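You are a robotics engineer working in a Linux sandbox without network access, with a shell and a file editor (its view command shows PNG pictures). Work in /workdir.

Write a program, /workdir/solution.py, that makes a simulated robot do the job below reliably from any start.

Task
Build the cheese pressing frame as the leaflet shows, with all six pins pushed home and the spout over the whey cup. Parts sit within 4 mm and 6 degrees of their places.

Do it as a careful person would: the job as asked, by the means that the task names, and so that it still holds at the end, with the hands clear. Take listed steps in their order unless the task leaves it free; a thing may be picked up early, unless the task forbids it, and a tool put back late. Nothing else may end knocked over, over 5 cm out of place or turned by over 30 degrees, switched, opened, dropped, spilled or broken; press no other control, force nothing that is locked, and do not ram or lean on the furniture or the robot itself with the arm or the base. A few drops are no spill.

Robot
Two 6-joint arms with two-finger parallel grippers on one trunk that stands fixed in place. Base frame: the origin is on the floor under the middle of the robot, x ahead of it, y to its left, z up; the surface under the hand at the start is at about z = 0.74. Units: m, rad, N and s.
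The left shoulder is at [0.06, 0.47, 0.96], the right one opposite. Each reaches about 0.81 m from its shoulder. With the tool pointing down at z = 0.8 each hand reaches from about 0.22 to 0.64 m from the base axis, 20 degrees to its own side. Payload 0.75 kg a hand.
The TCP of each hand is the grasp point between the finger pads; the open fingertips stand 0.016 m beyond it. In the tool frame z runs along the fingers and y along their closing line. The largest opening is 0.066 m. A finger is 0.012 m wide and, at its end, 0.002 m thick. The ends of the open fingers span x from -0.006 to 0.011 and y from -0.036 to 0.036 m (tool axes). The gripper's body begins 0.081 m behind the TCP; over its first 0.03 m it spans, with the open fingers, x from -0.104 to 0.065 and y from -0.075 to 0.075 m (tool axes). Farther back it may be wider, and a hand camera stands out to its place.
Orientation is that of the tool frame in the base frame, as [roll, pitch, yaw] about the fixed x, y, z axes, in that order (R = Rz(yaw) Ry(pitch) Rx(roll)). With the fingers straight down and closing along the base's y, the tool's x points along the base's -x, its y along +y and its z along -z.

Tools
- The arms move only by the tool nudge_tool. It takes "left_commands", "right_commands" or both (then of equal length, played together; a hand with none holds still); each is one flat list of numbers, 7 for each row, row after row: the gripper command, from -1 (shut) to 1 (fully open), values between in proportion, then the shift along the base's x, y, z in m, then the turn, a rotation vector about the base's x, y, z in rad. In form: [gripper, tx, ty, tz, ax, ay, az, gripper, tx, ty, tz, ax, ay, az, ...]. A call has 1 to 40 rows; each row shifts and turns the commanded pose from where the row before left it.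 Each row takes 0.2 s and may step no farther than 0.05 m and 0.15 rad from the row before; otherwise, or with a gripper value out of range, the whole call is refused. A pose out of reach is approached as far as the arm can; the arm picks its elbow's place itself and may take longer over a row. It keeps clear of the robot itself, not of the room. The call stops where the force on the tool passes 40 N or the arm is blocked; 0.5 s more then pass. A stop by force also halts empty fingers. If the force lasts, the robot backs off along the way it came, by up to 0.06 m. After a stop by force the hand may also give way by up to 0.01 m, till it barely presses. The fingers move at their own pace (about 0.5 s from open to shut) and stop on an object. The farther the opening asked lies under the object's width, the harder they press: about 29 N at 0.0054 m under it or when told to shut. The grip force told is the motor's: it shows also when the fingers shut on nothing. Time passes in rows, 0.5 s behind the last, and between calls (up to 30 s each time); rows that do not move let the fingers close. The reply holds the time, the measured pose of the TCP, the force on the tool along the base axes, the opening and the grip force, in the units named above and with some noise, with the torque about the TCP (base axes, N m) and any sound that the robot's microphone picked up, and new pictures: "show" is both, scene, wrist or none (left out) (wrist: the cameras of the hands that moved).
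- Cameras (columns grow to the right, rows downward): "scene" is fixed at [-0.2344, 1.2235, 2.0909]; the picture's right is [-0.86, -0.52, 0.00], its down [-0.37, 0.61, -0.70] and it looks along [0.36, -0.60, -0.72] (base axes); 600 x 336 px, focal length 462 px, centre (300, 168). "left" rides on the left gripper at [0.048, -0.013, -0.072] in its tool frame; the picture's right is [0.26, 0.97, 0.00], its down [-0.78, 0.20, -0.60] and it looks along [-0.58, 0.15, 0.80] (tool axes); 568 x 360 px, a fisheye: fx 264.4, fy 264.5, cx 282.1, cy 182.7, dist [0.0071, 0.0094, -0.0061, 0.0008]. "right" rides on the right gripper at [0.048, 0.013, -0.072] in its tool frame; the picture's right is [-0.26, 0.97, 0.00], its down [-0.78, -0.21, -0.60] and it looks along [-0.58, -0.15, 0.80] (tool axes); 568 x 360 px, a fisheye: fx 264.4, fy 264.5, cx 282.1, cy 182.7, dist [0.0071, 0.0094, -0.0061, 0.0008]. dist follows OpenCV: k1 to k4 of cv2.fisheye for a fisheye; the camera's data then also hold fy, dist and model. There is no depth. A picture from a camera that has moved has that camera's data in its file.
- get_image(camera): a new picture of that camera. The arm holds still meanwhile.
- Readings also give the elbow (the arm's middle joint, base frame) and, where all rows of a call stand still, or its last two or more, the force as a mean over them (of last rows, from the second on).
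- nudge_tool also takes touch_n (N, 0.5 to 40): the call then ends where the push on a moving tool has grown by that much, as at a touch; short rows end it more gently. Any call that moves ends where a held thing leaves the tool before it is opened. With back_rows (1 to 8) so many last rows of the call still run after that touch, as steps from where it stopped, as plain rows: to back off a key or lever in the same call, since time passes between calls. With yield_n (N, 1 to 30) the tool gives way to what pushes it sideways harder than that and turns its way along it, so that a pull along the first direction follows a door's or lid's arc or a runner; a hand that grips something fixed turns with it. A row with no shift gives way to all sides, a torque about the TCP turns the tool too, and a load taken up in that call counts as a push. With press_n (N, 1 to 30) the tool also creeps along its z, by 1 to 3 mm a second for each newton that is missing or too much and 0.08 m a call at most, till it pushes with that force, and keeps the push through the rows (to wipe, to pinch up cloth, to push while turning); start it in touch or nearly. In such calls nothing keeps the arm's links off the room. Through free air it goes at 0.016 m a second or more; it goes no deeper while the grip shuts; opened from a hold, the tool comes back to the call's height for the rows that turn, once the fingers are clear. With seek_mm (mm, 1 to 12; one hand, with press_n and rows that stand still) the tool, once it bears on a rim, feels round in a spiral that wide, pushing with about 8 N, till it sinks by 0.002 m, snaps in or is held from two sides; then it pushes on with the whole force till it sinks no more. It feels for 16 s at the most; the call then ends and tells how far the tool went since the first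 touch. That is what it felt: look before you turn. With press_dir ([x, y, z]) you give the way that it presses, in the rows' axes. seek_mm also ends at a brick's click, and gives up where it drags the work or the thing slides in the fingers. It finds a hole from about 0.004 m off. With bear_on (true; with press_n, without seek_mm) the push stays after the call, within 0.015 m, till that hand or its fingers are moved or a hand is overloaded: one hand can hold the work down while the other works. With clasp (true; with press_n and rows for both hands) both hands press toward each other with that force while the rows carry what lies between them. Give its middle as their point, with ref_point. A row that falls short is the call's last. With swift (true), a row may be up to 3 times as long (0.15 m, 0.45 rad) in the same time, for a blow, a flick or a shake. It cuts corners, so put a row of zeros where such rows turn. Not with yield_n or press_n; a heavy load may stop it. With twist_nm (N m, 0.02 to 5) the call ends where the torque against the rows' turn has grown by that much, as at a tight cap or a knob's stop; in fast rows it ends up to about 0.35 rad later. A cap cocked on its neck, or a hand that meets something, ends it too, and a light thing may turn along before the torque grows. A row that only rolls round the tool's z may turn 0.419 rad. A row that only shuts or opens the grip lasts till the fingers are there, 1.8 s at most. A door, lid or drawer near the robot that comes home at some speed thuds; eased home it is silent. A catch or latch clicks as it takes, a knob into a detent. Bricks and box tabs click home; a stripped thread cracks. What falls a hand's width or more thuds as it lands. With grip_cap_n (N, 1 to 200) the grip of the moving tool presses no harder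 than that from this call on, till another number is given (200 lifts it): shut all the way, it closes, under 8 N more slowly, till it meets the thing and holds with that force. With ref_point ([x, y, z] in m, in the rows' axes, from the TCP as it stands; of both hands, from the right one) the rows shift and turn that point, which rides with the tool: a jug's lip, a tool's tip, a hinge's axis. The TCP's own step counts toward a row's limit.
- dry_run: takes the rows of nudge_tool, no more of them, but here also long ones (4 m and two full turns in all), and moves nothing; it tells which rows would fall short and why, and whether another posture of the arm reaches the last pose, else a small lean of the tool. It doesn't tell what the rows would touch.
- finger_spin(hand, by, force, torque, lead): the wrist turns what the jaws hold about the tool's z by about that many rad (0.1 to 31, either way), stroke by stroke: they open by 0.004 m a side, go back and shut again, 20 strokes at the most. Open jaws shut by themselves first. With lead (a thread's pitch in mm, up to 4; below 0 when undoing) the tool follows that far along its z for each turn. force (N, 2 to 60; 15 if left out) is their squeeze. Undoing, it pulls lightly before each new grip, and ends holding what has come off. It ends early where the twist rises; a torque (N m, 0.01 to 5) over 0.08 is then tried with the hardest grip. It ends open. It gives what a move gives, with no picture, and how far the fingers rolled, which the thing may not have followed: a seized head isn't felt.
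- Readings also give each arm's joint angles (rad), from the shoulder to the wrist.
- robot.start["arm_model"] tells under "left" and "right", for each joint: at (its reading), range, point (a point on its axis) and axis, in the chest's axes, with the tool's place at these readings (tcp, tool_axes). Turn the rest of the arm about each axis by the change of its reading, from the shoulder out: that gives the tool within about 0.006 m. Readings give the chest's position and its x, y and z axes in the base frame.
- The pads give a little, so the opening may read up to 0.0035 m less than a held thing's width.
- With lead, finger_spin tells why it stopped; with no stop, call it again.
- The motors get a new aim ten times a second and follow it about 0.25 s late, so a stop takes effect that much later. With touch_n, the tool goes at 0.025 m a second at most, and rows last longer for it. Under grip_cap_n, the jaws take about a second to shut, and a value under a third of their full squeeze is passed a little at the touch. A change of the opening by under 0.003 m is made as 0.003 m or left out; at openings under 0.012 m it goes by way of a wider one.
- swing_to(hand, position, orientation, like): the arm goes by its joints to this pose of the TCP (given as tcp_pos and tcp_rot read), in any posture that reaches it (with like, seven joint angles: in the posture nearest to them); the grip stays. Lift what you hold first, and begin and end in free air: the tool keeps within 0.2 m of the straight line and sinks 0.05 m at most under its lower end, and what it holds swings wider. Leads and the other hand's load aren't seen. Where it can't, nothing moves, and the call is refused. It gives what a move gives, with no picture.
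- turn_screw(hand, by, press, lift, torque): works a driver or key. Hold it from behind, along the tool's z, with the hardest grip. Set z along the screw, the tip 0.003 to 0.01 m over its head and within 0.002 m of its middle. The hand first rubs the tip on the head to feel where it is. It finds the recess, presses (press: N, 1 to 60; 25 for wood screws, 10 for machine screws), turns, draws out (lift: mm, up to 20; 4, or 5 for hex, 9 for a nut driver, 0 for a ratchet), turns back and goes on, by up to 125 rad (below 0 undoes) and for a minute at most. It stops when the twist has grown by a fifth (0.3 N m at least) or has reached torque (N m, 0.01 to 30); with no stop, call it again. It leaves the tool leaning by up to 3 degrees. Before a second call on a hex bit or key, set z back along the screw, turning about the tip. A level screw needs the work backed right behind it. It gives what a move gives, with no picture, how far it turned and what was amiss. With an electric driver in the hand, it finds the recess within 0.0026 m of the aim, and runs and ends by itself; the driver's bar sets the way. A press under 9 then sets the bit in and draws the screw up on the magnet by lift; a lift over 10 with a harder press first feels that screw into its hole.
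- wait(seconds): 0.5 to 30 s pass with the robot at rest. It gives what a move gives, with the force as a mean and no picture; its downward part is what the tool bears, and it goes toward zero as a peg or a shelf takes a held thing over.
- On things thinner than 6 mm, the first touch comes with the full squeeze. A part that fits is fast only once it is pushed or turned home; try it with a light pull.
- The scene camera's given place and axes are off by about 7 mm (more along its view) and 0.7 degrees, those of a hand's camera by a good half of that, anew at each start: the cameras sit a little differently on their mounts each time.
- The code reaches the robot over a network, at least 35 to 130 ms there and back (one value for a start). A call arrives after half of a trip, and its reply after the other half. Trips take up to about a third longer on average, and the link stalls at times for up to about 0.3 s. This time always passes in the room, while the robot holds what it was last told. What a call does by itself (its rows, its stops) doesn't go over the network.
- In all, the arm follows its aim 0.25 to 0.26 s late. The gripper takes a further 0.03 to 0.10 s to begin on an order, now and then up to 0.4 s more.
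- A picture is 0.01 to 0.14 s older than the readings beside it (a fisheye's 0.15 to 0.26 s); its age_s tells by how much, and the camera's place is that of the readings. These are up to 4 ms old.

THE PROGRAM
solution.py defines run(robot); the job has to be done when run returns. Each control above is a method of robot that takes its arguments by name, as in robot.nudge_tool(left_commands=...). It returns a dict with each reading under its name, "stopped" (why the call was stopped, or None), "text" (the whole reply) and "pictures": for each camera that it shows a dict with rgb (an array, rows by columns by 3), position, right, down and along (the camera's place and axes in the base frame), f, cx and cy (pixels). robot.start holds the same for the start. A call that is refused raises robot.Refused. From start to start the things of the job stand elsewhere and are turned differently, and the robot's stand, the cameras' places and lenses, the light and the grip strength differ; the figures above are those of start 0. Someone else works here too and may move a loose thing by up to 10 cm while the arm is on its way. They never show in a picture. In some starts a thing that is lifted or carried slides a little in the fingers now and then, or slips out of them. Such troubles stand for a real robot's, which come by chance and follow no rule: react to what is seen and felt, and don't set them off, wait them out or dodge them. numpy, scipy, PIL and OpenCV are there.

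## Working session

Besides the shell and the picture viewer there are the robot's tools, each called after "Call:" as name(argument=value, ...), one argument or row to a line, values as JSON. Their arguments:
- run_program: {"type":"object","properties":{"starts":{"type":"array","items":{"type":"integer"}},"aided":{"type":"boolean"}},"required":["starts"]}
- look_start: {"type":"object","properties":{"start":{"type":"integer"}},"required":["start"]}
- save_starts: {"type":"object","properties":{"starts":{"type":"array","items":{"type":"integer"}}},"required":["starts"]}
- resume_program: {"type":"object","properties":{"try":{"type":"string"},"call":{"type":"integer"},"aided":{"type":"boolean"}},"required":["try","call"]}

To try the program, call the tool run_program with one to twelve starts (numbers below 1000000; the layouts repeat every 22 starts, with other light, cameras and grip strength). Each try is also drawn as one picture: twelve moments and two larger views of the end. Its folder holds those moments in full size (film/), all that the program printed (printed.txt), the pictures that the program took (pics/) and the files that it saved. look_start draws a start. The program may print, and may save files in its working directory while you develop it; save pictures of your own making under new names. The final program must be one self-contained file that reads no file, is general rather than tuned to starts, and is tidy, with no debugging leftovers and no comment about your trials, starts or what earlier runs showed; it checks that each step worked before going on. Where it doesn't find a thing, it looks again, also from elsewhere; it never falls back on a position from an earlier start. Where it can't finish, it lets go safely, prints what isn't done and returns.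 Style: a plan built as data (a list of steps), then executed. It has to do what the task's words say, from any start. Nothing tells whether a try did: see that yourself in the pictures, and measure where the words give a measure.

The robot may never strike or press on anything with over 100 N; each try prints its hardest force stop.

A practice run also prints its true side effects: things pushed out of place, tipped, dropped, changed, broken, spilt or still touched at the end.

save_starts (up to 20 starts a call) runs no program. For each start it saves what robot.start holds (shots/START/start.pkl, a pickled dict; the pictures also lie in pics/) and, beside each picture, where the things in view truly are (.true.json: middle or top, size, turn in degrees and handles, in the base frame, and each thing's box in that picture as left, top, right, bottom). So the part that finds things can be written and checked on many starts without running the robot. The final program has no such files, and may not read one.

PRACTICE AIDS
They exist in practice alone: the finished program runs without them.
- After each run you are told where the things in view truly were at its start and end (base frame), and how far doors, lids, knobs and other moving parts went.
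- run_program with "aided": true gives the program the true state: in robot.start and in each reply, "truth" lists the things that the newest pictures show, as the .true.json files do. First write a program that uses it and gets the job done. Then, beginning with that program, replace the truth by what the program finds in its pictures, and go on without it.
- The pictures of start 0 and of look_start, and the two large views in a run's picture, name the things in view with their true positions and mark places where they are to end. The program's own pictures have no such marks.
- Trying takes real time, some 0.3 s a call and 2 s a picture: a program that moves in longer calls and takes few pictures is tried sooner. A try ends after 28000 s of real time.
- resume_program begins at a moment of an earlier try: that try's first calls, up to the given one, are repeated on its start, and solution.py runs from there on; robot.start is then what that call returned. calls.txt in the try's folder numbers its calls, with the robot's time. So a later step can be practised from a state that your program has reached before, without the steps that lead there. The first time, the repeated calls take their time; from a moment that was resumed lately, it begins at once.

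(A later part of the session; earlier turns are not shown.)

```bash
cd /workdir && cat src/l_motion.py src/m_plan.py src/n_lookout.py
```

```text
# ---------------------------------------------------------------- moving a hand

class Setback(Exception):
    """Something has not gone as planned. The belief tells where things stand, and the step is planned anew."""


class Hand:
    """Moves one arm to true poses. A joint stands still while its aim is within a band round it, which the rows make up for."""

    STIFFNESS = np.array([50, 240, 220, 55, 40, 10])
    PLAY = np.array([2.6, 5.0, 7.8, 2.2, 3.2, 2.3]) * 1e-3
    PLAY_BY_REACH = np.array([0, 21, 3, 0, 0, 0]) * 1e-3
    SAG_BY_REACH = np.array([0, 37, 28, 46, 16, 0]) * 1e-3
    RUN_UP = np.array([5, 14, 12]) * 1e-3

    def __init__(self, robot, belief, side):
        self.robot, self.belief, self.side, self.limb = robot, belief, side, belief.limbs[side]
        self.bias, self.play, self.ways, self.opening, self.parked = np.zeros(6), self.PLAY, np.zeros(6), MAX_GAP, False
        self.aim = self.band(self.limb.joints)[0]

    def band(self, joints):
        """The middle and the half width of the aims at which the joints stay where they are."""
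        reach = self.limb.chain.jacobian(joints)[2]
        return joints + self.bias + self.SAG_BY_REACH * reach, self.play + self.PLAY_BY_REACH * np.abs(reach)

    def call(self, rows, **options):
        """Sends rows of steps, and takes in the readings."""
        order = 2 * self.opening / MAX_GAP - 1
        commands = [float(value) for row in rows for value in (order, *row)]
        reply = self.robot.nudge_tool(**{self.side + "_commands": commands}, **options)
        self.belief.read(reply)
        self.parked = False
        if reply["stopped"]:
            self.aim, self.bias = self.limb.joints.copy(), np.zeros(6)
        return reply

    def drive(self, rows, ways=None):
        """Runs rows to their end. Told which way each joint was driven through free air, it checks where they have got to."""
        rows, start, before = rows + [np.zeros(6)], self.limb.joints, self.ways
        self.ways = np.zeros(6)
        for first in range(0, len(rows), 40):
            stopped = self.call(rows[first:first + 40])["stopped"]
            if stopped:
                raise Setback(f"the {self.side} arm was stopped: {stopped}")
        if ways is not None:
            self.settle(ways, before, self.limb.joints - start)

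    def settle(self, ways, before, change):
        """Finds the bands anew. What stays the same from place to place is an error of the aim itself."""
        middle, play = self.band(self.limb.joints)
        slack, far = self.aim - middle, min(np.abs(change).max() / 0.6, 1)
        error = slack - np.where(ways == 0, np.clip(slack, -play, play), ways * play)
        if np.linalg.norm(self.limb.chain.jacobian(self.limb.joints)[:3] @ error) > (9 + 30 * far) * MM:
            self.relax()
            self.aim = self.band(self.limb.joints)[0]
            raise Setback(f"the {self.side} arm was held up")
        self.ways = np.where(ways * change > 1e-3, ways, 0)
        widening = 0.06 * (self.ways * before < 0) * (far < 0.17) * np.clip(error * ways, -self.PLAY, self.PLAY)
        bias = self.bias + error - widening * ways
        self.bias, self.play = np.clip(bias * (1 - 0.45 * far), -0.035, 0.035), self.play + widening
        self.aim = self.aim + self.bias - bias

    def rows_to(self, aim):
        step = step_to(self.limb.chain.pose(self.aim), self.limb.chain.pose(aim))
        count = int(max(np.linalg.norm(step[:3]) / 0.048, np.linalg.norm(step[3:]) / 0.145)) + 1
        self.aim = aim
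        return [step / count] * count

    def follow(self, path):
        """Runs through rows of joint readings."""
        at, rows, ways = self.limb.joints, [], np.zeros(6)
        for joints in path:
            change = np.where(np.abs(joints - at) > 0.4e-3, joints - at, 0)
            at, ways = at + change, np.where(change == 0, ways, np.sign(change))
            middle, play = self.band(at)
            rows += self.rows_to(middle + ways * play)
        self.drive(rows, ways)

    def relax(self):
        """Stops pushing."""
        self.drive(self.rows_to(self.band(self.limb.joints)[0]))

    def travel(self, goal, exact=False):
        """Goes to true joint angles by a free route. To be exact, it takes stock shortly before the end."""
        limb = self.limb
        corners = Scene(self.belief, self.side).route(goal, limb.gap)
        if corners is None:
            raise Setback(f"the {self.side} arm has no free route")
        path = []
        for start, end in zip(corners, corners[1:]):
            span = np.linalg.norm((end - start) * (0.55, 0.55, 0.45, 0.2, 0.25, 0.2))
            shares = np.linspace(0, 1, int(span / 0.026) + 3)[1:, None]
            shares = 0.5 * shares + 0.25 * (1 - np.cos(np.pi * shares))
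            path += [*(start + shares * (end - start)), end]
        path = np.array(path) - limb.offsets
        for leg in np.split(path, [-6] if len(path) > 14 and exact else []):
            self.follow(leg)

    def travel_to(self, tool):
        self.travel(self.limb.chain.solve(tool)[0], True)

    def glide(self, goal, stride=6 * MM):
        """Goes straight to a true pose."""
        limb, start = self.limb, self.limb.tool()
        step = step_to(start, goal)
        count = int(max(np.linalg.norm(step[:3]), 0.2 * np.linalg.norm(step[3:])) / stride) + 1
        path = limb.chain.solve(np.array([nudged(start, step * share) for share in np.arange(count + 1) / count]))
        path = limb.joints + path[1:] - path[0]
        if not np.isfinite(limb.chain.strain(path, 0.025)).all():
            raise Setback(f"the {self.side} arm cannot reach")
        self.follow([limb.joints + np.clip(path[0] - limb.joints, -0.5e-3, 0.5e-3), *path])

    def run_up(self, goal, natural):
        """A shift much like the natural one, from which each large joint has some way to go to the goal, and one way only."""
        chain = self.limb.chain
        start, end = chain.solve(np.array([shifted(goal, natural), goal]))
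        leads = np.array(list(itertools.product(*[[lead] if abs(lead) > least else [least, -least]
                                                  for lead, least in zip(start - end, self.RUN_UP)], [0], [0], [0])))
        shifts = chain.links(end + leads)[2] - chain.links(end)[2]
        return shifts[np.argmin(np.linalg.norm(shifts - natural, axis=1) - 0.9 * shifts @ unit(natural))]

    def steer(self, goal, point, way):
        """Brings a point of the hand to where it is at a goal pose, finely across the way. A plain shift does this best."""
        limb, tool = self.limb, self.limb.tool()
        tolerance = spread(np.array([0.3, 0.3, 0.9]) * MM, 2 * DEG, np.column_stack([*across(way), way]))
        scale = np.linalg.cholesky(np.linalg.inv(tolerance)).T @ leverage(tool[:3, 3], point)
        miss, effects = scale @ step_to(tool, goal), scale @ limb.chain.jacobian(limb.joints + limb.offsets)
        middle, play = self.band(limb.joints)
        rates, slack = np.linalg.inv(limb.chain.jacobian(self.aim))[:, :3], self.aim - middle
        shift = self.miss(goal, point)
        for wide in np.array([5, 2, 0.7, 0.25]) * MM:
            shifts = np.vstack([shift, self.belief.rng.normal(shift, wide, (400, 3))])
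            slacks = slack + shifts @ rates.T
            kept = np.clip(slacks, -play, play)
            doubts = 0.12 * np.abs(kept - np.clip(slack, -play, play)) * np.linalg.norm(effects, axis=0)
            best = np.argmin(((miss - (slacks - kept) @ effects.T) ** 2 + doubts ** 2).sum(1))
            shift, change = shifts[best], (slacks - kept)[best]
        self.aim = limb.chain.near(shifted(limb.chain.pose(self.aim), shift), self.aim)
        count = int(np.linalg.norm(shift) / (4.5 * MM)) + 1
        self.drive([np.append(shift / count, np.zeros(3))] * count, np.sign(change) * (np.abs(change) > 0.7e-3))

    def miss(self, goal, point):
        """The shift that a point of the hand still has to make."""
        return point - carry(self.limb.tool() @ inverse(goal), point)

    def close_in(self, goal, point, way, shares, tolerance):
        """Steers to a goal pose by shares of what is left, and on until it is met closely enough across the way."""
        for share in shares:
            rest = (share - 1) * self.miss(goal, point)
            self.steer(shifted(goal, rest), point + rest, way)
        for slack in (1, 1.15, 1.4, 1.8):
            miss = self.miss(goal, point)
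            if np.linalg.norm(np.cross(miss, way)) < slack * tolerance and abs(miss @ way) < 2.5 * MM:
                return
            self.steer(goal, point, way)

    def push(self, goal, force):
        """Heads for a true pose in touch with something. Each joint is aimed beyond it by as much as the force will bend it."""
        limb = self.limb
        start, end, beyond = limb.chain.solve(np.array([limb.tool(), goal, shifted(goal, force * MM)]))
        middle, play = self.band(limb.joints + end - start)
        lean = force @ limb.chain.jacobian(end)[:3] / self.STIFFNESS
        self.drive([row / 2 for row in self.rows_to(middle + np.clip((beyond - start) / 1e-3, -1, 1) * play + lean) * 2])

    def slide(self, line, way, goal, most, level, wiggle=0.0):
        """Pushes down a line to a height, as hard as that takes, up to the most. Returns the height reached.

        The line gives the tool's pose and its leading point for a height. The arm is softer on a level line, so the stages
        are shorter there. Where it sticks on the way, the hand tries a wiggle to each side.
        """
        give = ((way @ self.limb.chain.jacobian(self.limb.joints)[:3]) ** 2 / self.STIFFNESS).sum()
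        asides = [sign * wiggle * axis for axis in across(way) for sign in (1, -1)]
        height, force, easy, aside, untried = -self.miss(*line(0)) @ way, 0.4, True, np.zeros(3), 4
        for _ in range(36):
            stage = height - np.clip((height + 1 * MM) * easy, 1.5 * MM, (8 if level else 16) * MM)
            stage = goal if stage < goal + 2 * MM * easy else stage
            if stage < 0:
                force = max(force, 3 if level else 1.5)
            self.push(shifted(line(stage)[0], aside), -force * way)
            before, height = height, -self.miss(*line(0)) @ way
            stuck = height > before - 0.7 * MM
            easy, untried = not stuck and height < stage + 2.5 * MM, untried if stuck else 4
            if stage == goal and height < goal + 2.5 * MM:
                break
            if stuck and wiggle and untried and force > 0.4 * most and height > 4.5 * MM:
                asides, aside, untried = asides[1:] + asides[:1], asides[0], untried - 1
            elif stuck and force >= most:
                break
            else:
                force = np.clip(1.6 * force + 1 if stuck else force + (height - stage) / give, 0.4, most)
        return height

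    def seek(self, direction, force):
        """Feels round for an opening, and pushes into it."""
        reply = self.call([np.zeros(6)] * 3, press_n=force, seek_mm=4, press_dir=[float(value) for value in direction])
        if not reply["stopped"]:
            self.aim = self.limb.chain.near(shifted(self.limb.chain.pose(self.band(self.limb.joints)[0]), direction * force * MM), self.aim)

    def jaws(self, opening, **options):
        self.opening = opening
        self.call([np.zeros(6)] * 3, **options)

    def park(self):
        if not self.parked:
            self.travel(self.limb.chain.solve(frame([0.28, -0.5 * self.limb.chain.sign, 1.02], DOWN))[0])
            self.parked = True


# ---------------------------------------------------------------- the leaflet's steps

@dataclass
class Mouth:
    """An opening of a mate and the point of the part that goes into it, each in its own frame, and how deep (all in mm)."""
    mate: str
    at: tuple
    tip: tuple
    depth: float


@dataclass
class Step:
    """Fits a kind of part, from then on known by its name, into one or two mouths (the outer one first).

    A part that would tip is held in its seat until the later step that is named has been done.
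    """
    name: str
    kind: str
    mouths: tuple
    way: tuple = (0, 0, 1)
    until: str = None


def seat_step(kind, *mouths, until=None):
    return Step(kind, kind, mouths, until=until)


def pin_step(name, *holes):
    """Each hole is given by its part and its place on that part's near face."""
    return Step(name, "pin", tuple(Mouth(mate, at, (40, 0, 0), 40 - at[0] + holes[0][1][0]) for mate, at in holes), (-1, 0, 0))


FOOT = (0, 0, 0)
PLAN = [
    seat_step("short post", Mouth("base", (0, -85, 56), FOOT, 36)),
    seat_step("tall post", Mouth("base", (0, 85, 56), FOOT, 36)),
    pin_step("right socket pin", ("base", (-16.5, -85, 42))),
    pin_step("left socket pin", ("base", (-16.5, 85, 42))),
    seat_step("cup", Mouth("base", (-96.7, 0, 9), FOOT, 6)),
    seat_step("dish", Mouth("base", (0, 0, 26), FOOT, 6)),
    seat_step("mould", Mouth("dish", (0, 0, 8.2), FOOT, 4.2)),
    seat_step("follower", Mouth("mould", (0, 0, 59.9), FOOT, 18)),
    seat_step("guide bar", Mouth("tall post", (0, 0, 194.6), (0, 85, 0.2), 79.8), Mouth("short post", (0, 0, 154.8), (0, -85, 0.2), 40)),
    pin_step("right bar pin", ("short post", (-10.6, 0, 142.2))),
    pin_step("left bar pin", ("tall post", (-10.6, 0, 142.2))),
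    seat_step("plunger", Mouth("guide bar", (0, 0, 17.6), FOOT, 56.3)),
    seat_step("lever", Mouth("plunger", (0, 0, 118.8), FOOT, 24.8), Mouth("tall post", (0, 0, 194.6), (0, 85, 0), 24.8), until="pivot pin"),
    pin_step("pivot pin", ("tall post", (-10.6, 0, 180.6)), ("lever", (-5.4, 85, 10.8))),
    pin_step("plunger pin", ("plunger", (-9.7, 0, 104)), ("lever", (-5.4, 0, 10.8))),
    seat_step("peg", Mouth("lever", (0, -150.2, 20.6), FOOT, 15.2)),
    seat_step("large weight", Mouth("peg", (0, 0, 80.5), FOOT, 61.5)),
    seat_step("middling weight", Mouth("peg", (0, 0, 80.5), FOOT, 45.5)),
    seat_step("small weight", Mouth("peg", (0, 0, 80.5), FOOT, 29.5)),
]
STEPS = {step.name: step for step in PLAN}


def seat_of(step, poses, mates=(), height=0.0, anchor=None):
    """The berth of a step's part, given the poses of the parts before it by name.

    With a height it is that far out of its seat, and with an anchor exactly in line with that mouth.
    """
    rotation = poses[step.mouths[0].mate if len(step.mouths) == 1 else "base"][:3, :3]
    way, ends = np.array(step.way, float), []
    for mouth in step.mouths:
        inside = mouth.depth * MM - height
        ends.append(carry(poses[mouth.mate], np.array(mouth.at) * MM - way * max(inside, 0)) + rotation @ way * max(-inside, 0))
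    ends, tips = np.array(ends), np.array([mouth.tip for mouth in step.mouths]) * MM
    if (tips != tips[0]).any():
        rotation = turn(np.cross(unit(rotation @ (tips[1] - tips[0])), unit(ends[1] - ends[0]))) @ rotation
    origins = ends - tips @ rotation.T
    origin = origins[[anchor is None or mouth.tip == anchor.tip for mouth in step.mouths]].mean(0)
    return Berth(frame(origin, rotation), rotation @ way, step.mouths[0].depth * MM, mates)


# ---------------------------------------------------------------- looking round

class Hopeless(Exception):
    """The job cannot be finished."""


class Lookout:
    """Takes pictures and keeps the belief up with them."""

    BASE_GUESSES = [(0.42, 0.1), (0.42, -0.03), (0.42, 0.22), (0.54, 0.1), (0.33, 0.1), (0.5, -0.15), (0.5, 0.3)]
    SWEEP = {"left": [(0.6, 0.17), (0.64, 0.42), (0.48, 0.56), (0.3, 0.52), (0.4, 0.34), (0.27, 0.17)],
             "right": [(0.58, -0.1), (0.66, -0.33), (0.52, -0.48), (0.3, -0.46), (0.42, -0.27), (0.28, -0.13)]}

    def __init__(self, robot):
        self.robot, self.belief = robot, Belief(robot.start)
        self.hands = {side: Hand(robot, self.belief, side) for side in SIDES}

    def use(self, side):
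        """This hand, with the other one out of its way unless that holds something."""
        if not self.belief.held(other_side(side)):
            self.hands[other_side(side)].park()
        return self.hands[side]

    def look(self, side, lax=False, slacks=None):
        """Takes a picture, and returns for each known thing whether it showed (None if it was out of sight)."""
        belief, limb = self.belief, self.belief.limbs[side]
        shot = Shot(belief, side, self.robot.get_image(camera=side)["pictures"][side])
        if limb.anchors < 3 and limb.gap > 0.9 * MAX_GAP:
            shot.calibrate()
        if limb.anchors < 2:
            bases = belief.of_kind("base")
            shot.discover(["base"], 0.5)
            limb.anchors += bool(shot.track(bases[0]) if bases else belief.of_kind("base"))
            if limb.anchors < 2:
                return {}
        limb.anchors += 1
        seen = shot.track_all(slacks or {})
        for thing, shown in seen.items():
            if shown is False and not (thing.fitted or thing.holder or thing.kind in FIXED) and shot.well_placed(thing.pose, thing.shape):
                thing.lost = True
        shot.map_table()
        shot.discover(KINDS, *((0.58, 0.7) if lax else ()))
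        belief.lay_pins()
        return seen

    def inspect(self, side, target, distance, lowest=60, tried=None, **options):
        """Looks at a point, from a new direction if eyes that were tried are listed. Returns None if it cannot."""
        hand = self.use(side)
        for joints in viewpoints(self.belief, side, target, distance, lowest, tried or ()):
            try:
                hand.travel(joints)
            except Setback:
                continue
            if hand.opening < MAX_GAP and not self.belief.held(side):
                hand.jaws(MAX_GAP)
            if tried is not None:
                tried.append(self.belief.camera(side)[:3, 3])
            return self.look(side, **options)
        return None

    def nearer(self, point):
        """The side whose arm is free and nearer to a point."""
        return min(SIDES, key=lambda side: np.linalg.norm(self.belief.limbs[side].chain.shoulder - point) + bool(self.belief.held(side)))

    def survey(self):
        """Ties each arm to the base plate, and sweeps the table with it."""
        belief = self.belief
        for side in SIDES:
            tried = []
            for guess in self.BASE_GUESSES:
                bases = belief.of_kind("base")
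                self.inspect(side, carry(bases[0].pose, [-0.02, 0, 0.02]) if bases else np.array([*guess, TABLE]), 0.36, 65, tried)
                if belief.limbs[side].anchors >= 2:
                    break
            else:
                raise Hopeless("the base plate is not to be seen")
            for place in self.SWEEP[side]:
                self.inspect(side, np.array([*place, TABLE]), 0.34, 68)
        belief.table.mark_edge()
        self.follow_hints()
        for kind in KINDS:
            self.find(kind)

    def follow_hints(self, lax=False):
        """Looks closer at what earlier pictures seemed to show of the missing things."""
        belief, tried = self.belief, []
        for _ in range(10):
            belief.hints = [hint for hint in belief.hints if belief.missing(hint.kind.name) and not belief.occupied(hint.kind.name, hint.pose)]
            if not belief.hints:
                return
            hint = max(belief.hints, key=lambda hint: hint.merit)
            belief.hints.remove(hint)
            centre, radius = carry(hint.pose, hint.kind.shape.ball[0]), hint.kind.shape.ball[1]
            self.inspect(self.nearer(centre), centre, 0.2 + radius, 65, tried, lax=lax)

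    def find(self, kind, everywhere=True):
        """Searches for the missing things of a kind: round where they were, and then all over the table."""
        belief, tried = self.belief, []
        places = [thing.pose[:2, 3] + shift for shift in ((0, 0), (0.07, 0), (-0.07, 0), (0, 0.08), (0, -0.08))
                  for thing in belief.things if thing.kind == kind and thing.lost]
        if everywhere:
            places += [place + belief.rng.uniform(-0.06, 0.06, 2) for _ in range(2) for side in SIDES for place in self.SWEEP[side]]
        for count, place in enumerate(places):
            if not belief.missing(kind):
                break
            target = np.array([*place, TABLE])
            self.inspect(self.nearer(target), target, 0.3, 68, tried, lax=count > 12)
            self.follow_hints(count > 12)
```

```bash
cd /workdir && cat src/o_fitter.py 
```

```text
# ---------------------------------------------------------------- handling parts

class Fitter(Lookout):
    """The skills that take a part, set it down and fit it."""

    SQUEEZE = {"cup": 14}

    def __init__(self, robot):
        super().__init__(robot)
        self.parts = {}     # what is in its place, by name

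    def poses(self):
        """Where each part is, or will be once it is fitted."""
        poses = {name: self.belief.pose(thing) for name, thing in self.parts.items()}
        for step in PLAN:
            if step.name not in poses:
                poses[step.name] = seat_of(step, poses).pose
        return poses

    def seat(self, step, height=0.0, anchor=None):
        return seat_of(step, self.poses(), tuple(self.parts.values()), height, anchor)

    def sight(self, side, thing):
        """Looks at a loose thing, which has to be about where it was thought to be."""
        before = thing.pose
        self.belief.loosen(thing, spread([0.7 * MM, 0.7 * MM, 0.2 * MM], [0.2 * DEG, 0.2 * DEG, 1 * DEG]))
        shown = self.look(side).get(thing)
        moved = farthest(thing.shape, before, thing.pose)
        if shown is False or moved > 8 * MM:
            thing.lost = shown is False and (thing.lost or moved < 2 * MM)
            raise Setback(f"the {thing.kind} is not where it was")
        return shown

    def holding(self, thing):
        gap = self.belief.limbs[thing.holder].gap
        return max(thing.grip.width - 4.5 * MM, 1 * MM) < gap < thing.grip.width + (7 if thing.grip.makeshift else 3) * MM

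    def check_grip(self, thing):
        if not self.holding(thing):
            raise Setback(f"the jaws stand at {self.belief.limbs[thing.holder].gap / MM:.1f} mm on the {thing.kind}")

    def take(self, thing, pick, lift=True):
        belief, hand, grip = self.belief, self.use(pick.side), pick.grip

        def grasp():
            return thing.pose @ pick.symmetry @ grip.tool

        hand.travel_to(backed(grasp(), BACK_OFF))
        roomy = Scene(belief, hand.side).room(hand.limb.joints + hand.limb.offsets, MAX_GAP)[1] > 3 * MM
        if roomy and hand.opening < MAX_GAP:
            hand.jaws(MAX_GAP)
        shown = self.sight(hand.side, thing)
        hand.jaws(pick.gap)
        hand.glide(backed(grasp(), 22 * MM))
        if not (self.sight(hand.side, thing) or shown):
            thing.lost = True
            raise Setback(f"the {thing.kind} does not show")
        hand.glide(backed(grasp(), 12 * MM))
        for back in (5 * MM, 0):
            goal = backed(grasp(), back)
            hand.steer(goal, carry(goal, grip.pad), goal[:3, 2])
        hand.jaws(0.0, grip_cap_n=self.SQUEEZE.get(thing.kind, 200))
        thing.pose = thing.pose @ pick.symmetry
        belief.attach(thing, hand.side, grip)
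        if not self.holding(thing):
            self.let_go(thing, KINDS[thing.kind].doubt(4 * MM), pick.gap)
            raise Setback(f"the jaws have not caught the {thing.kind}")
        if lift:
            hand.glide(shifted(hand.limb.tool(), STAND_OFF * EZ))
            self.check_grip(thing)
        self.watch(thing)

    def watch(self, thing, slip=1.0):
        """Looks how a part sits in the fingers now."""
        tool = self.belief.limbs[thing.holder].tool()
        back = leverage(carry(tool, thing.grip.pad), self.belief.pose(thing)[:3, 3])
        swinging = spread(0, (0, 0, 2.5 * DEG * (thing.kind == "dish")), self.belief.pose(thing)[:3, :3])
        sliding = back @ (spread(np.array([1, 0.15, 1]) * MM, np.array([0.3, 2, 0.3]) * DEG, tool[:3, :3]) + swinging) @ back.T
        self.belief.loosen(thing, slip ** 2 * sliding)
        return self.look(thing.holder, slacks={thing: 36 * sliding}).get(thing)

    def tool_for(self, thing, pose):
        return pose @ inverse(thing.pose)

    def bring(self, thing, berth):
        """Carries a held part to where it stands off from a berth."""
        hand = self.use(thing.holder)
        for _ in range(3):
            grip = replace(thing.grip, tool=inverse(thing.pose))
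            hold = holds(Scene(self.belief, hand.side, alone=True), thing.kind, berth, [grip], False).get(grip)
            if hold is None:
                raise Setback(f"the {thing.kind} cannot be placed as it is held")
            before = thing.pose = thing.pose @ inverse(hold.symmetry)
            hand.travel_to(self.tool_for(thing, shifted(berth.pose, (berth.depth + STAND_OFF) * berth.way)))
            self.check_grip(thing)
            self.watch(thing, 2.0)
            if farthest(thing.shape, before, thing.pose) < 6 * MM:
                return

    def let_go(self, thing, cov, opening=None):
        hand = self.hands[thing.holder]
        self.belief.detach(thing, cov)
        hand.jaws(opening or opening_for(thing.grip.width))
        hand.glide(backed(hand.limb.tool(), BACK_OFF))
        return hand

    def put(self, thing, spot):
        """Sets a held part down on the table."""
        hand = self.hands[thing.holder]
        self.bring(thing, spot)
        hand.glide(self.tool_for(thing, shifted(spot.pose, 7 * MM * EZ)))
        lowest = carry(self.belief.pose(thing), thing.shape.skeleton)[:, 2].min()
        hand.push(shifted(hand.limb.tool(), (TABLE - lowest) * EZ), -0.7 * EZ)
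        hand.relax()
        self.let_go(thing, KINDS[thing.kind].doubt(2 * MM) + spread(1 * MM, 1 * DEG))
        self.look(hand.side)

    def height(self, thing, step):
        """How far a part stands out from its seat."""
        seat, tips = self.seat(step), np.array([mouth.tip for mouth in step.mouths]) * MM
        return ((carry(self.belief.pose(thing), tips) - carry(seat.pose, tips)) @ seat.way).mean()

    def line(self, thing, step, mouth, aside=np.zeros(3)):
        """For any height, the tool's pose that holds a part in line with a mouth, and where the part's tip is then."""
        def at(height):
            pose = shifted(self.seat(step, height, mouth).pose, aside)
            return self.tool_for(thing, pose), carry(pose, np.array(mouth.tip) * MM)

        return at

    def enter(self, thing, step, mouth):
        """Lines a part up with a mouth and starts it in. Where it meets the rim, it tries a little to each side."""
        hand, depth, way, pin = self.hands[thing.holder], mouth.depth * MM, self.seat(step).way, thing.kind == "pin"
        over, inside = depth + 3 * MM, max(depth - (15 if pin else 8) * MM, -1 * MM)
        enough, (first, second) = min(inside + 4 * MM, (depth + inside) / 2), across(way)
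        for attempt, aside in enumerate(np.array([0 * way, 0 * way, first, -first, second, -second]) * (1.6 if pin else 0.9) * MM):
            line = self.line(thing, step, mouth, aside)
            ready = line(over)[0]
            run_up = hand.run_up(ready, 12 * MM * way) if mouth is step.mouths[0] else 10 * MM * way
            hand.glide(shifted(ready, run_up), 4 * MM)
            self.watch(thing, 1.0 if attempt else 0.5)
            self.steady()
            hand.close_in(*line(over), way, (0.45, 0.55, 1), (0.9 if pin else 0.65) * MM)
            height = hand.slide(line, way, inside, 4 if pin else 2.5, pin)
            if height > enough and attempt and depth > 10 * MM and not pin:
                hand.relax()
                hand.seek(-way, 8)
                height = self.height(thing, step)
            if height < enough:
                return
            hand.relax()
            self.unsettle()
        hand.glide(shifted(hand.limb.tool(), (step.mouths[0].depth * MM + STAND_OFF - height) * way))
        thing.grip = replace(thing.grip, makeshift=True)
        raise Setback(f"the {thing.kind} does not go in")

    def steady(self):
        """Keeps a part that is still held in its seat in line with its inner mouth."""
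        for step in PLAN:
            thing = self.parts.get(step.name)
            if thing and thing.holder:
                self.hands[thing.holder].close_in(*self.line(thing, step, step.mouths[-1])(0.3 * MM), EX, (), 0.8 * MM)

    def unsettle(self):
        """The parts have some play in their seats, and may have shifted at a touch."""
        for part in self.parts.values():
            if part.kind != "base":
                self.belief.loosen(part, spread([0.3 * MM, 0.3 * MM, 0.1 * MM], 0.5 * DEG))

    def engaged(self, thing, step):
        """Whether a part is well inside its outer mouth."""
        height, mouth = self.height(thing, step), step.mouths[0]
        tip = np.array(mouth.tip) * MM
        aside = carry(self.belief.pose(thing), tip) - carry(self.seat(step, height).pose, tip)
        return -8 * MM < height < (mouth.depth - 6) * MM and mouth.depth > 10 and np.linalg.norm(aside) < 5 * MM

    def fit(self, thing, step):
        """Brings a held part into its seat, mouth by mouth."""
        hand, seat = self.hands[thing.holder], self.seat(step)
        stays = step.until and step.until not in self.parts and leaves_room(hand.side, thing.grip)
        if self.engaged(thing, step):
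            thing.pose = thing.pose @ max(GRIPS[thing.kind][1], key=lambda turned: np.sum((self.belief.pose(thing) @ turned * seat.pose)[:3, :3]))
        else:
            self.bring(thing, seat)
        home, most = (2 * MM, 2.5) if stays else (0.5 * MM if thing.kind == "pin" else -1 * MM, 7)
        for mouth, following in zip(step.mouths, step.mouths[1:] + (None,)):
            if self.height(thing, step) > mouth.depth * MM - 3 * MM:
                self.enter(thing, step, mouth)
            goal = (following.depth + 20) * MM if following else home
            if self.height(thing, step) > goal + 2.5 * MM:
                hand.slide(self.line(thing, step, mouth), seat.way, goal, most, thing.kind == "pin", 1.2 * MM)
        if stays:
            self.parts[step.name] = thing
            self.watch(thing)
            self.steady()
        else:
            self.release(thing, step)

    def release(self, thing, step):
        """Lets go of a part in its seat."""
        self.parts.pop(step.name, None)
        self.hands[thing.holder].relax()
        height = max(self.height(thing, step), 0) * (thing.kind == "pin")
        hand = self.let_go(thing, np.zeros((6, 6)))
        self.unsettle()
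        self.finish(hand, thing, step, height, thing.kind == "dish")

    def finish(self, hand, thing, step, height, anew, limits=(1.2, 2.2)):
        """Makes sure that a part is in its seat. A pin is pushed with the fingertips while it stands out by more than a limit."""
        thing.fitted = True
        shown = self.review(hand, thing, step, height, anew)
        for limit in limits:
            if thing.kind == "pin" and not thing.lost and self.engaged(thing, step) and (not shown or self.height(thing, step) > limit * MM):
                shown = self.review(self.poke(thing, step), thing, step, 1 * MM)
        if thing.lost or self.flaw(thing, step) > 1:
            thing.fitted = False
            raise Setback(f"the {thing.kind} is not in its place")
        self.parts[step.name] = thing

    def poke(self, thing, step):
        """Pushes a pin home by its knob, with the fingers shut."""
        seat, out = self.seat(step), max(self.height(thing, step), 0)
        end = carry(seat.pose, KNOB_END)
        side, home = prod(self.belief, thing, end, seat, out + 14 * MM)
        if side is None:
            raise Setback("no fingertip can get at the pin")
        hand = self.use(side)

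        def line(height):
            return shifted(home, height * seat.way), end + height * seat.way

        hand.jaws(0.0)
        hand.travel_to(line(out + 14 * MM)[0])
        self.look(side)
        hand.close_in(*line(out + 4 * MM), seat.way, (0.6, 1), 1.5 * MM)
        hand.slide(line, seat.way, -9 * MM, 7, True)
        hand.relax()
        hand.glide(line(10 * MM)[0])
        hand.glide(backed(hand.limb.tool(), 40 * MM))
        hand.jaws(0.5 * MAX_GAP)
        self.unsettle()
        return hand

    def flaw(self, thing, step):
        """How far a part is from its seat, as a share of what will do."""
        seat, centre = self.seat(step).pose, thing.shape.ball[0]
        angle = turn_of(thing.pose[:3, :3] @ seat[:3, :3].T)
        if len(GRIPS[thing.kind][1]) > 2:
            angle = np.cross(angle, seat[:3, 0 if thing.kind == "pin" else 2])
        shift = np.linalg.norm(carry(thing.pose, centre) - carry(seat, centre))
        return max(shift / (3.5 * MM), np.linalg.norm(angle) / ((6 if thing.kind == "pin" else 4) * DEG))

    def review(self, hand, thing, step, height, anew=False):
        """Looks at a part that should stand out from its seat by about a height: from where the hand is, or from a new viewpoint."""
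        seat, tried, dish = self.seat(step, height), [], thing.kind == "dish"
        axes, target = np.column_stack([*across(seat.way), seat.way]), carry(seat.pose, SPOUT if dish else thing.shape.ball[0])
        doubt = spread(np.array([0.6, 0.6, 2]) * MM, np.array([1.5, 1.5, 6 if dish else 1.5]) * DEG, axes)
        self.belief.tie(thing, self.parts[step.mouths[0].mate], seat.pose, doubt)
        slacks = {thing: spread(np.array([2, 2, 8]) * MM, 4 * DEG, axes)}
        shown = None if anew else self.look(hand.side, slacks=slacks).get(thing)
        for _ in range(2 + anew):
            if not shown or thing.kind != "pin" and 1 < self.flaw(thing, step) < 2:
                seen = self.inspect(hand.side, target, 0.15 + thing.shape.ball[1], 65 if dish else 35, tried, slacks=slacks)
                shown = (seen or {}).get(thing) or shown
        thing.lost = shown is False
        return shown
```

```bash
cd /workdir && cat src/p_workshop.py; cat dev/tail.py
```

```text
# ---------------------------------------------------------------- working through the plan

class Workshop(Fitter):
    """Chooses the next move toward the plan's first open step, and sorts out what goes wrong on the way."""

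    TRIES = 16

    def open_steps(self):
        return [step for step in PLAN if step.name not in self.parts]

    def loose(self):
        return [thing for thing in self.belief.things if not (thing.lost or thing.kind in FIXED or thing in self.parts.values())]

    def neighbours(self, bodies, within):
        """The loose things near some bodies, the nearest first."""
        gaps = {thing: min(body.shape.distance(carry(inverse(body.pose) @ thing.pose, part_skin(thing.kind))).min() for body in bodies)
                for thing in self.loose() if not thing.holder}
        return sorted((thing for thing in gaps if gaps[thing] < within), key=gaps.get)

    def fittings(self, planner, step):
        """The holds that can fit a step's part. One hand holds the lever and the other pins it, each leaving the other room."""
        fittings = planner.fittings(self.seat(step))
        if step.until and step.until not in self.parts:
            for side, served in fittings.items():
                for grip, hold in served.items():
                    hold.cost += 0 if leaves_room(side, grip) else RELAY_COST + 2.5
        if any(earlier.until == step.name for earlier in PLAN):
            fittings.pop("right", None)
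        return fittings

    def plan(self, step, without=(), ghosts=()):
        """The best move that brings a part nearer to the step's seat."""
        belief, seat = self.belief, self.seat(step)
        things = [thing for thing in self.loose() if thing.kind == step.kind and thing not in without]
        planners = ([Planner(belief, thing, without, ghosts) for thing in things if thing.holder]
                    or [Planner(belief, thing, without, ghosts, replace(seat, pose=thing.pose, depth=0)) for thing in things if self.engaged(thing, step)]
                    or [Planner(belief, thing, without, ghosts) for thing in things])
        if not planners:
            return NO_MOVE
        fittings = self.fittings(planners[0], step)
        move = min((planner.direct(fittings) for planner in planners), key=cost_of)
        if move.cost > RELAY_COST + 0.8 and not planners[0].berth.mates and any(fittings.values()):
            planner = min(planners, key=Planner.ease)
            move = min(move, planner.relay(fittings), key=cost_of)
            if move.pick is None:
                move = planner.relay(None, lambda places: 3 * np.linalg.norm(places - seat.pose[:3, 3], axis=1))
                move = replace(move, cost=move.cost + 2 * RELAY_COST)
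        return move

    def clearing(self, thing, without=(), shunned=()):
        """A move that takes a loose thing away from the frame and from some other bodies."""
        centres = [self.parts["base"].pose[:3, 3]] + [carry(body.pose, body.shape.ball[0]) for body in shunned]

        def dislike(places):
            return sum(4 * np.clip(1 - np.linalg.norm((places - centre)[:, :2], axis=1) / 0.24, 0, 1) for centre in centres)

        planner = Planner(self.belief, thing, without)
        fittings = self.fittings(planner, next(step for step in self.open_steps() if step.kind == thing.kind))
        move = planner.relay(fittings, dislike) if any(fittings.values()) else NO_MOVE
        return move if move.pick else planner.relay(None, dislike)

    def unblocked(self, plan, bodies):
        """The move that a plan gives or, where that is poor, one that clears away a neighbour of these bodies first."""
        move = plan(())
        if move.cost < POOR or any(thing.holder for thing in self.loose()):
            return move
        near = self.neighbours(bodies, 0.07)[:5]
        for without in [(thing,) for thing in near] + [near] * (len(near) > 1):
            freed = plan(without).cost + len(without) - 1
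            for blocker in without:
                if freed + RELAY_COST < move.cost:
                    clearing = self.clearing(blocker, shunned=bodies)
                    move = min(move, replace(clearing, cost=clearing.cost + freed), key=cost_of)
        return move

    def rescue(self, step):
        """A move that saves a loose thing from being shut in by the step's part, if one would be."""
        ghost = Body(SHAPES[step.kind], self.seat(step).pose)
        for thing in self.neighbours([Body(ghost.shape, frame([*ghost.pose[:2, 3], TABLE], ghost.pose[:3, :3]))], 0.13):
            if thing.kind != step.kind:
                later = Planner(self.belief, thing, ghosts=[(side, ghost) for side in SIDES]).ease()
                if later > POOR - RELAY_COST and Planner(self.belief, thing).ease() < later - 1:
                    move = self.clearing(thing)
                    if move.pick:
                        return move
        return None

    def next_move(self, step):
        """The next move toward a step. Before a part is held in its seat, the next one is laid ready for the other hand."""
        if not any(map(self.belief.held, SIDES)):
            move = self.rescue(step)
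            if move:
                return move
            if step.until and step.until not in self.parts:
                ghosts = [("left", Body(SHAPES[name], self.seat(step).pose)) for name in ("steadying hand", step.kind)]
                move = self.move_for(STEPS[step.until], ghosts)
                if move.spot:
                    return move
        return self.move_for(step)

    def move_for(self, step, ghosts=()):
        bodies = [Body(thing.shape, thing.pose) for thing in self.loose() if thing.kind == step.kind and not thing.holder]
        return self.unblocked(lambda without: self.plan(step, without, ghosts), bodies + [Body(SHAPES[step.kind], self.seat(step).pose)])

    def advance(self, step):
        """Makes one move toward a step."""
        belief = self.belief
        carried = next((thing for thing in self.loose() if thing.holder), None)
        if not carried:
            for kind in sorted({thing.kind for thing in belief.things if thing.lost}):
                self.find(kind, False)
        if not any(map(belief.held, SIDES)) and all(thing.kind != step.kind for thing in self.loose()):
            self.find(step.kind)
        move = self.next_move(step) if not carried or carried.kind == step.kind else NO_MOVE
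        if carried and not move.pick:
            move = self.clearing(carried)
        if move.pick:
            if not move.thing.holder:
                self.take(move.thing, move.pick, move.spot is not None or not self.engaged(move.thing, step))
            if move.spot:
                self.put(move.thing, move.spot)
            else:
                self.fit(move.thing, step)
        for earlier in PLAN:
            if earlier.name in self.parts and self.parts[earlier.name].holder and (earlier.until in self.parts or not move.pick):
                self.release(self.parts[earlier.name], earlier)
        if not move.pick:
            raise Setback(f"there is no way to bring the {step.kind}")

    def recover(self):
        """Takes stock of what the hands hold. What has shifted in the fingers will be set down and taken anew."""
        for side, hand in self.hands.items():
            thing = self.belief.held(side)
            if thing:
                hand.jaws(0.0)
                if hand.limb.gap < 1 * MM:
                    self.belief.detach(thing, spread(0.05, 1.0))
                    thing.lost = True
                    self.parts = {name: part for name, part in self.parts.items() if part is not thing}
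                elif not self.holding(thing):
                    thing.grip = replace(thing.grip, width=hand.limb.gap + 1 * MM, makeshift=True)

    def work(self):
        """Carries out the open steps in their order."""
        tries = collections.Counter()
        while self.open_steps():
            step = self.open_steps()[0]
            tries[step.name] += 1
            if tries[step.name] > self.TRIES:
                raise Hopeless(f"the {step.name} could not be fitted")
            try:
                self.advance(step)
            except Setback as setback:
                print(f"{step.name}: {setback}")
                self.recover()

    def recheck(self):
        """Looks at each pin once more, since the later work may have shaken it out a little."""
        for step in PLAN:
            if step.kind == "pin":
                thing = self.parts[step.name]
                try:
                    self.finish(self.hands[self.nearer(thing.pose[:3, 3])], thing, step, 1 * MM, True, (2.5, 3))
                except Setback as setback:
                    print(f"{step.name}, at the last check: {setback}")

    def prepare(self):
        self.survey()
        self.parts["base"] = self.belief.of_kind("base")[0]

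    def withdraw(self):
        """Sets down what the hands still hold, and takes them clear of the work."""
        for side, hand in self.hands.items():
            with contextlib.suppress(Setback):
                thing = self.belief.held(side)
                if thing:
                    move = Planner(self.belief, thing).relay() if thing not in self.parts.values() else NO_MOVE
                    if move.spot:
                        self.put(thing, move.spot)
                    else:
                        self.let_go(thing, np.zeros((6, 6)))
                hand.park()


def run(robot):
    shop = Workshop(robot)
    try:
        shop.prepare()
        shop.work()
        shop.recheck()
    except Hopeless as trouble:
        print(f"Stopped, since {trouble}. Not done: {', '.join(step.name for step in shop.open_steps())}.")
    shop.withdraw()


# ======== development wrapper
import pickle, time, zlib, base64, traceback, io, copy
np.set_printoptions(precision=1, suppress=True, linewidth=200)
LOG = []; CK = {}; STATE = dict(calls=0, depth=0, rt=0.0, pics=0)
def say(*a): LOG.append(dict(kind='say', call=STATE['calls'], text=' ' * STATE['depth'] + ' '.join(map(str, a))))
class Spy:
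    def __init__(s, robot): s.robot = robot; s.start = robot.start; s.Refused = robot.Refused
    def __getattr__(s, name):
        f = getattr(s.robot, name)
        def g(**kw):
            t = time.time(); r = f(**kw); STATE['rt'] += time.time() - t; STATE['calls'] += 1
            e = dict(kind=name, rt=time.time() - t, call=STATE['calls'], kw=kw, r={k: v for k, v in r.items() if k not in ('pictures',) and (k != 'text' or r.get('stopped') or len(kw) > 1)})
            if name == 'get_image':
                p = dict(r['pictures'][kw['camera']]); p['rgb'] = cv2.imencode('.png', np.ascontiguousarray(p['rgb']))[1]; e['pic'] = p; STATE['pics'] += 1
            LOG.append(e); return r
        return g
def pack(shop):
    b = shop.belief
    d = dict(cov=b.cov, limbs={s: {k: v for k, v in vars(l).items() if k != 'chain'} for s, l in b.limbs.items()},
             things=[{**vars(t), 'grip': t.grip and vars(t.grip)} for t in b.things], seen=np.packbits(b.table.seen), bare=np.packbits(b.table.bare),
             hands={s: {k: v for k, v in vars(h).items() if k not in ('robot', 'belief', 'limb')} for s, h in shop.hands.items()},
             parts={k: b.things.index(t) for k, t in shop.parts.items()}, calls=STATE['calls'], fresh=1)
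    return zlib.compress(pickle.dumps(d))
def unpack(shop, blob):
    d = pickle.loads(zlib.decompress(blob)); b = shop.belief; b.cov = d['cov']
    for s in SIDES: vars(b.limbs[s]).update(d['limbs'][s]); vars(shop.hands[s]).update({k: v for k, v in d['hands'][s].items() if k != 'play' or d.get('fresh')})
    b.things = []
    for t in d['things']:
        x = Thing(t['kind'], t['pose'], t['slot']); vars(x).update(t); x.grip = t['grip'] and Grip(**t['grip']); b.things.append(x)
    for k in ('seen', 'bare'): setattr(b.table, k, np.unpackbits(d[k])[:b.table.seen.size].reshape(b.table.seen.shape).astype(bool))
    if b.of_kind('base'): b.table.place_fixtures(b.of_kind('base')[0].pose[:3, 3]); b.table.mark_edge()
    shop.parts = {k: b.things[i] for k, i in d['parts'].items()}; STATE['calls'] = d['calls']
def brief(x):
    if isinstance(x, (Thing, Step)): return x.kind
    if isinstance(x, Mouth): return '@' + x.mate
    if isinstance(x, Hold): return f'{x.side} c{x.cost:.1f}+{x.grip.cost:.1f} w{x.grip.width*1e3:.0f} gap{x.gap*1e3:.0f} z{np.round(x.grip.tool[:3,2]*100).astype(int)} x{np.round(x.grip.tool[:3,0]*100).astype(int)} at{np.round(x.grip.tool[:3,3]*1e3).astype(int)}' + ' MK' * x.grip.makeshift
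    if isinstance(x, Berth): return str(x.pose[:3, 3] * 100)
    if isinstance(x, Move): return 'NO MOVE' if x.pick is None else f'move {x.thing.kind} {x.cost:.1f}' + (' via ' + brief(x.spot) if x.spot else '')
    if isinstance(x, dict): return ' '.join(t.kind.replace(' ', '')[:6] + '-' * (not v) for t, v in x.items() if v is not None)
    if isinstance(x, (float, np.floating)): return f'{x*1e3:.1f}m' if abs(x) < 0.1 else f'{x:.2f}'
    if isinstance(x, np.ndarray): return str(x * 100) if x.shape == (3,) else ''
    if isinstance(x, (list, tuple)): return '(' + ' '.join(map(brief, x)) + ')' if isinstance(x, tuple) else ''
    return str(x)
def traced(cls, name, extra=None, pre=False):
    f = getattr(cls, name)
    def g(self, *a, **k):
        head = name + ' ' + ' '.join(map(brief, a if name in ('take', 'put', 'next_move', 'jaws') else a[2:3] if name == 'slide' else ()))
        if pre: say(head); head = '/' + name
        STATE['depth'] += 1
        try: r = f(self, *a, **k)
        except Exception as e:
            STATE['depth'] -= 1; say(head, '!!', repr(e)[:150]); raise
        STATE['depth'] -= 1
        if pre is None and STATE['depth'] > 1: return r
        if not pre or r is not None or extra: say(head, '->', brief(r), extra(self, *a) if extra else '')
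        return r
    setattr(cls, name, g)
_look = Lookout.look
def look(self, side, *a, **k):
    b = self.belief; n = [t for t in b.things if not t.lost]; before = pack(self) if KEEP_LOOKS else None; held = b.held(side); h0 = held and held.pose; t0 = b.limbs[side].tool()
    r = _look(self, side, *a, **k)
    LOG.append(dict(kind='snap', call=STATE['calls'], side=side, before=before, camera=b.camera(side), tools={s: (l.tool(), l.gap) for s, l in b.limbs.items()},
                    things=[(t.kind, b.pose(t), r.get(t), t.holder) for t in b.things if not t.lost]))
    say('look', side[0], sum(v is True for v in r.values()), *['-' + t.kind for t, v in r.items() if v is False], *([f'held:{r.get(held)}'] if held else []), *['NEW ' + t.kind for t in b.things if not t.lost and t not in n], *['LOST ' + t.kind for t in n if t.lost],
        'dtool', step_to(t0, b.limbs[side].tool())[:3] * 1e3, *(['dheld', step_to(h0, held.pose) * [1e3, 1e3, 1e3, 57, 57, 57]] if held else []))
    return r
Lookout.look = look
_drive = Hand.drive
def drive(self, rows, ways=None):
    e = dict(kind='drive', side=self.side, q0=self.limb.joints.copy(), centre0=self.bias.copy(), aim=self.aim.copy(), n=len(rows), ways=ways)
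    _drive(self, rows, ways); e.update(q1=self.limb.joints.copy(), centre1=self.bias + e['aim'] - self.aim, bias=self.bias.copy(), call=STATE['calls']); LOG.append(e)
Hand.drive = drive
def lastF(s):
    r = next(e for e in LOG[::-1] if e['kind'] == 'nudge_tool')['r']; return f"F{np.array(r[s + '_wrist_force'])}"
def err(self, goal, point=None, *a):
    t = self.limb.tool(); point = goal[:3, 3] if not isinstance(point, np.ndarray) else point
    return f"err{leverage(goal[:3, 3], point) @ step_to(goal, t) * [1e3, 1e3, 1e3, 57, 57, 57]}"
def seated(self, thing, step, *a):
    if thing.holder: return ''
    st = self.seat(step); c = thing.shape.ball[0]; d = step_to(st.pose, thing.pose)
    return f"off{(carry(thing.pose, c) - carry(st.pose, c)) * 1e3} rot{d[3:] * 57} h{self.height(thing, step) * 1e3:.1f}"
for _n in ('take', 'put', 'bring', 'survey', 'enter'): traced(Workshop, _n, pre=True)
traced(Workshop, 'review', lambda s, h, t, st, *a: seated(s, t, st))
for _n in ('fit',): traced(Workshop, _n, pre=True)
for _n in ('next_move',): traced(Workshop, _n)
traced(Hand, 'slide'); traced(Workshop, 'poke', pre=True)
traced(Hand, 'push', lambda s, g, f: f'{np.linalg.norm(f):.1f}N ' + err(s, g))
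traced(Hand, 'jaws', lambda s, *a: f'{s.limb.gap*1e3:.1f}')
for _n in ('steer', 'glide', 'travel_to'): traced(Hand, _n, err)
traced(Hand, 'seek', lambda s, *a: ' '.join(l[:90] for l in LOG[-1]['r']['text'].split('\n') if 'touch' in l or 'stopped' in l))
_advance = Workshop.advance
class Until(Exception): pass
def advance(self, step):
    if UNTIL in self.parts: raise Until
    CK[STATE['calls']] = pack(self); say('==== STEP', step.name, 'call', STATE['calls']); STEPLOG.append(f"{step.name.replace(' ', '')[:9]}@{STATE['calls']}")
    return _advance(self, step)
Workshop.advance = advance; STEPLOG = []
def run(robot):
    t0 = time.time(); spy = Spy(robot)
    if RESUME:
        pictures = dict(robot.start.get('pictures') or {})
        for s in SIDES: pictures[s] = dict(rgb=np.zeros((8, 8, 3)), f=1, cx=0, cy=0, position=[0, 0, 0], right=EX, down=EY, along=EZ)
        spy.start = {**START, 'pictures': pictures}
    LOG.append(dict(kind='start', start={k: v for k, v in spy.start.items() if k != 'pictures'}))
    shop = Workshop(spy)
    try:
        if RESUME: unpack(shop, base64.b64decode(RESUME))
        else: shop.prepare()
        try: shop.work(); CK[STATE['calls']] = pack(shop); say('==== RECHECK'); STEPLOG.append(f"recheck@{STATE['calls']}"); shop.recheck()
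        except Hopeless as e: print('HOPELESS', e)
        CK[STATE['calls']] = pack(shop); shop.withdraw()
    except Until: pass
    except Exception:
        print(traceback.format_exc()[-500:])
    CK[STATE['calls']] = pack(shop)
    print(f"calls {STATE['calls']} pics {STATE['pics']} real {time.time() - t0:.0f} s, in calls {STATE['rt']:.0f} s; {' '.join(STEPLOG)}")
    pickle.dump(dict(log=LOG, ck=CK), open('log.pkl', 'wb'))
    open('trace.txt', 'w').write(''.join(f"{e['call']} {e['text']}\n" for e in LOG if e['kind'] == 'say'))
Workshop.TRIES = 8
```

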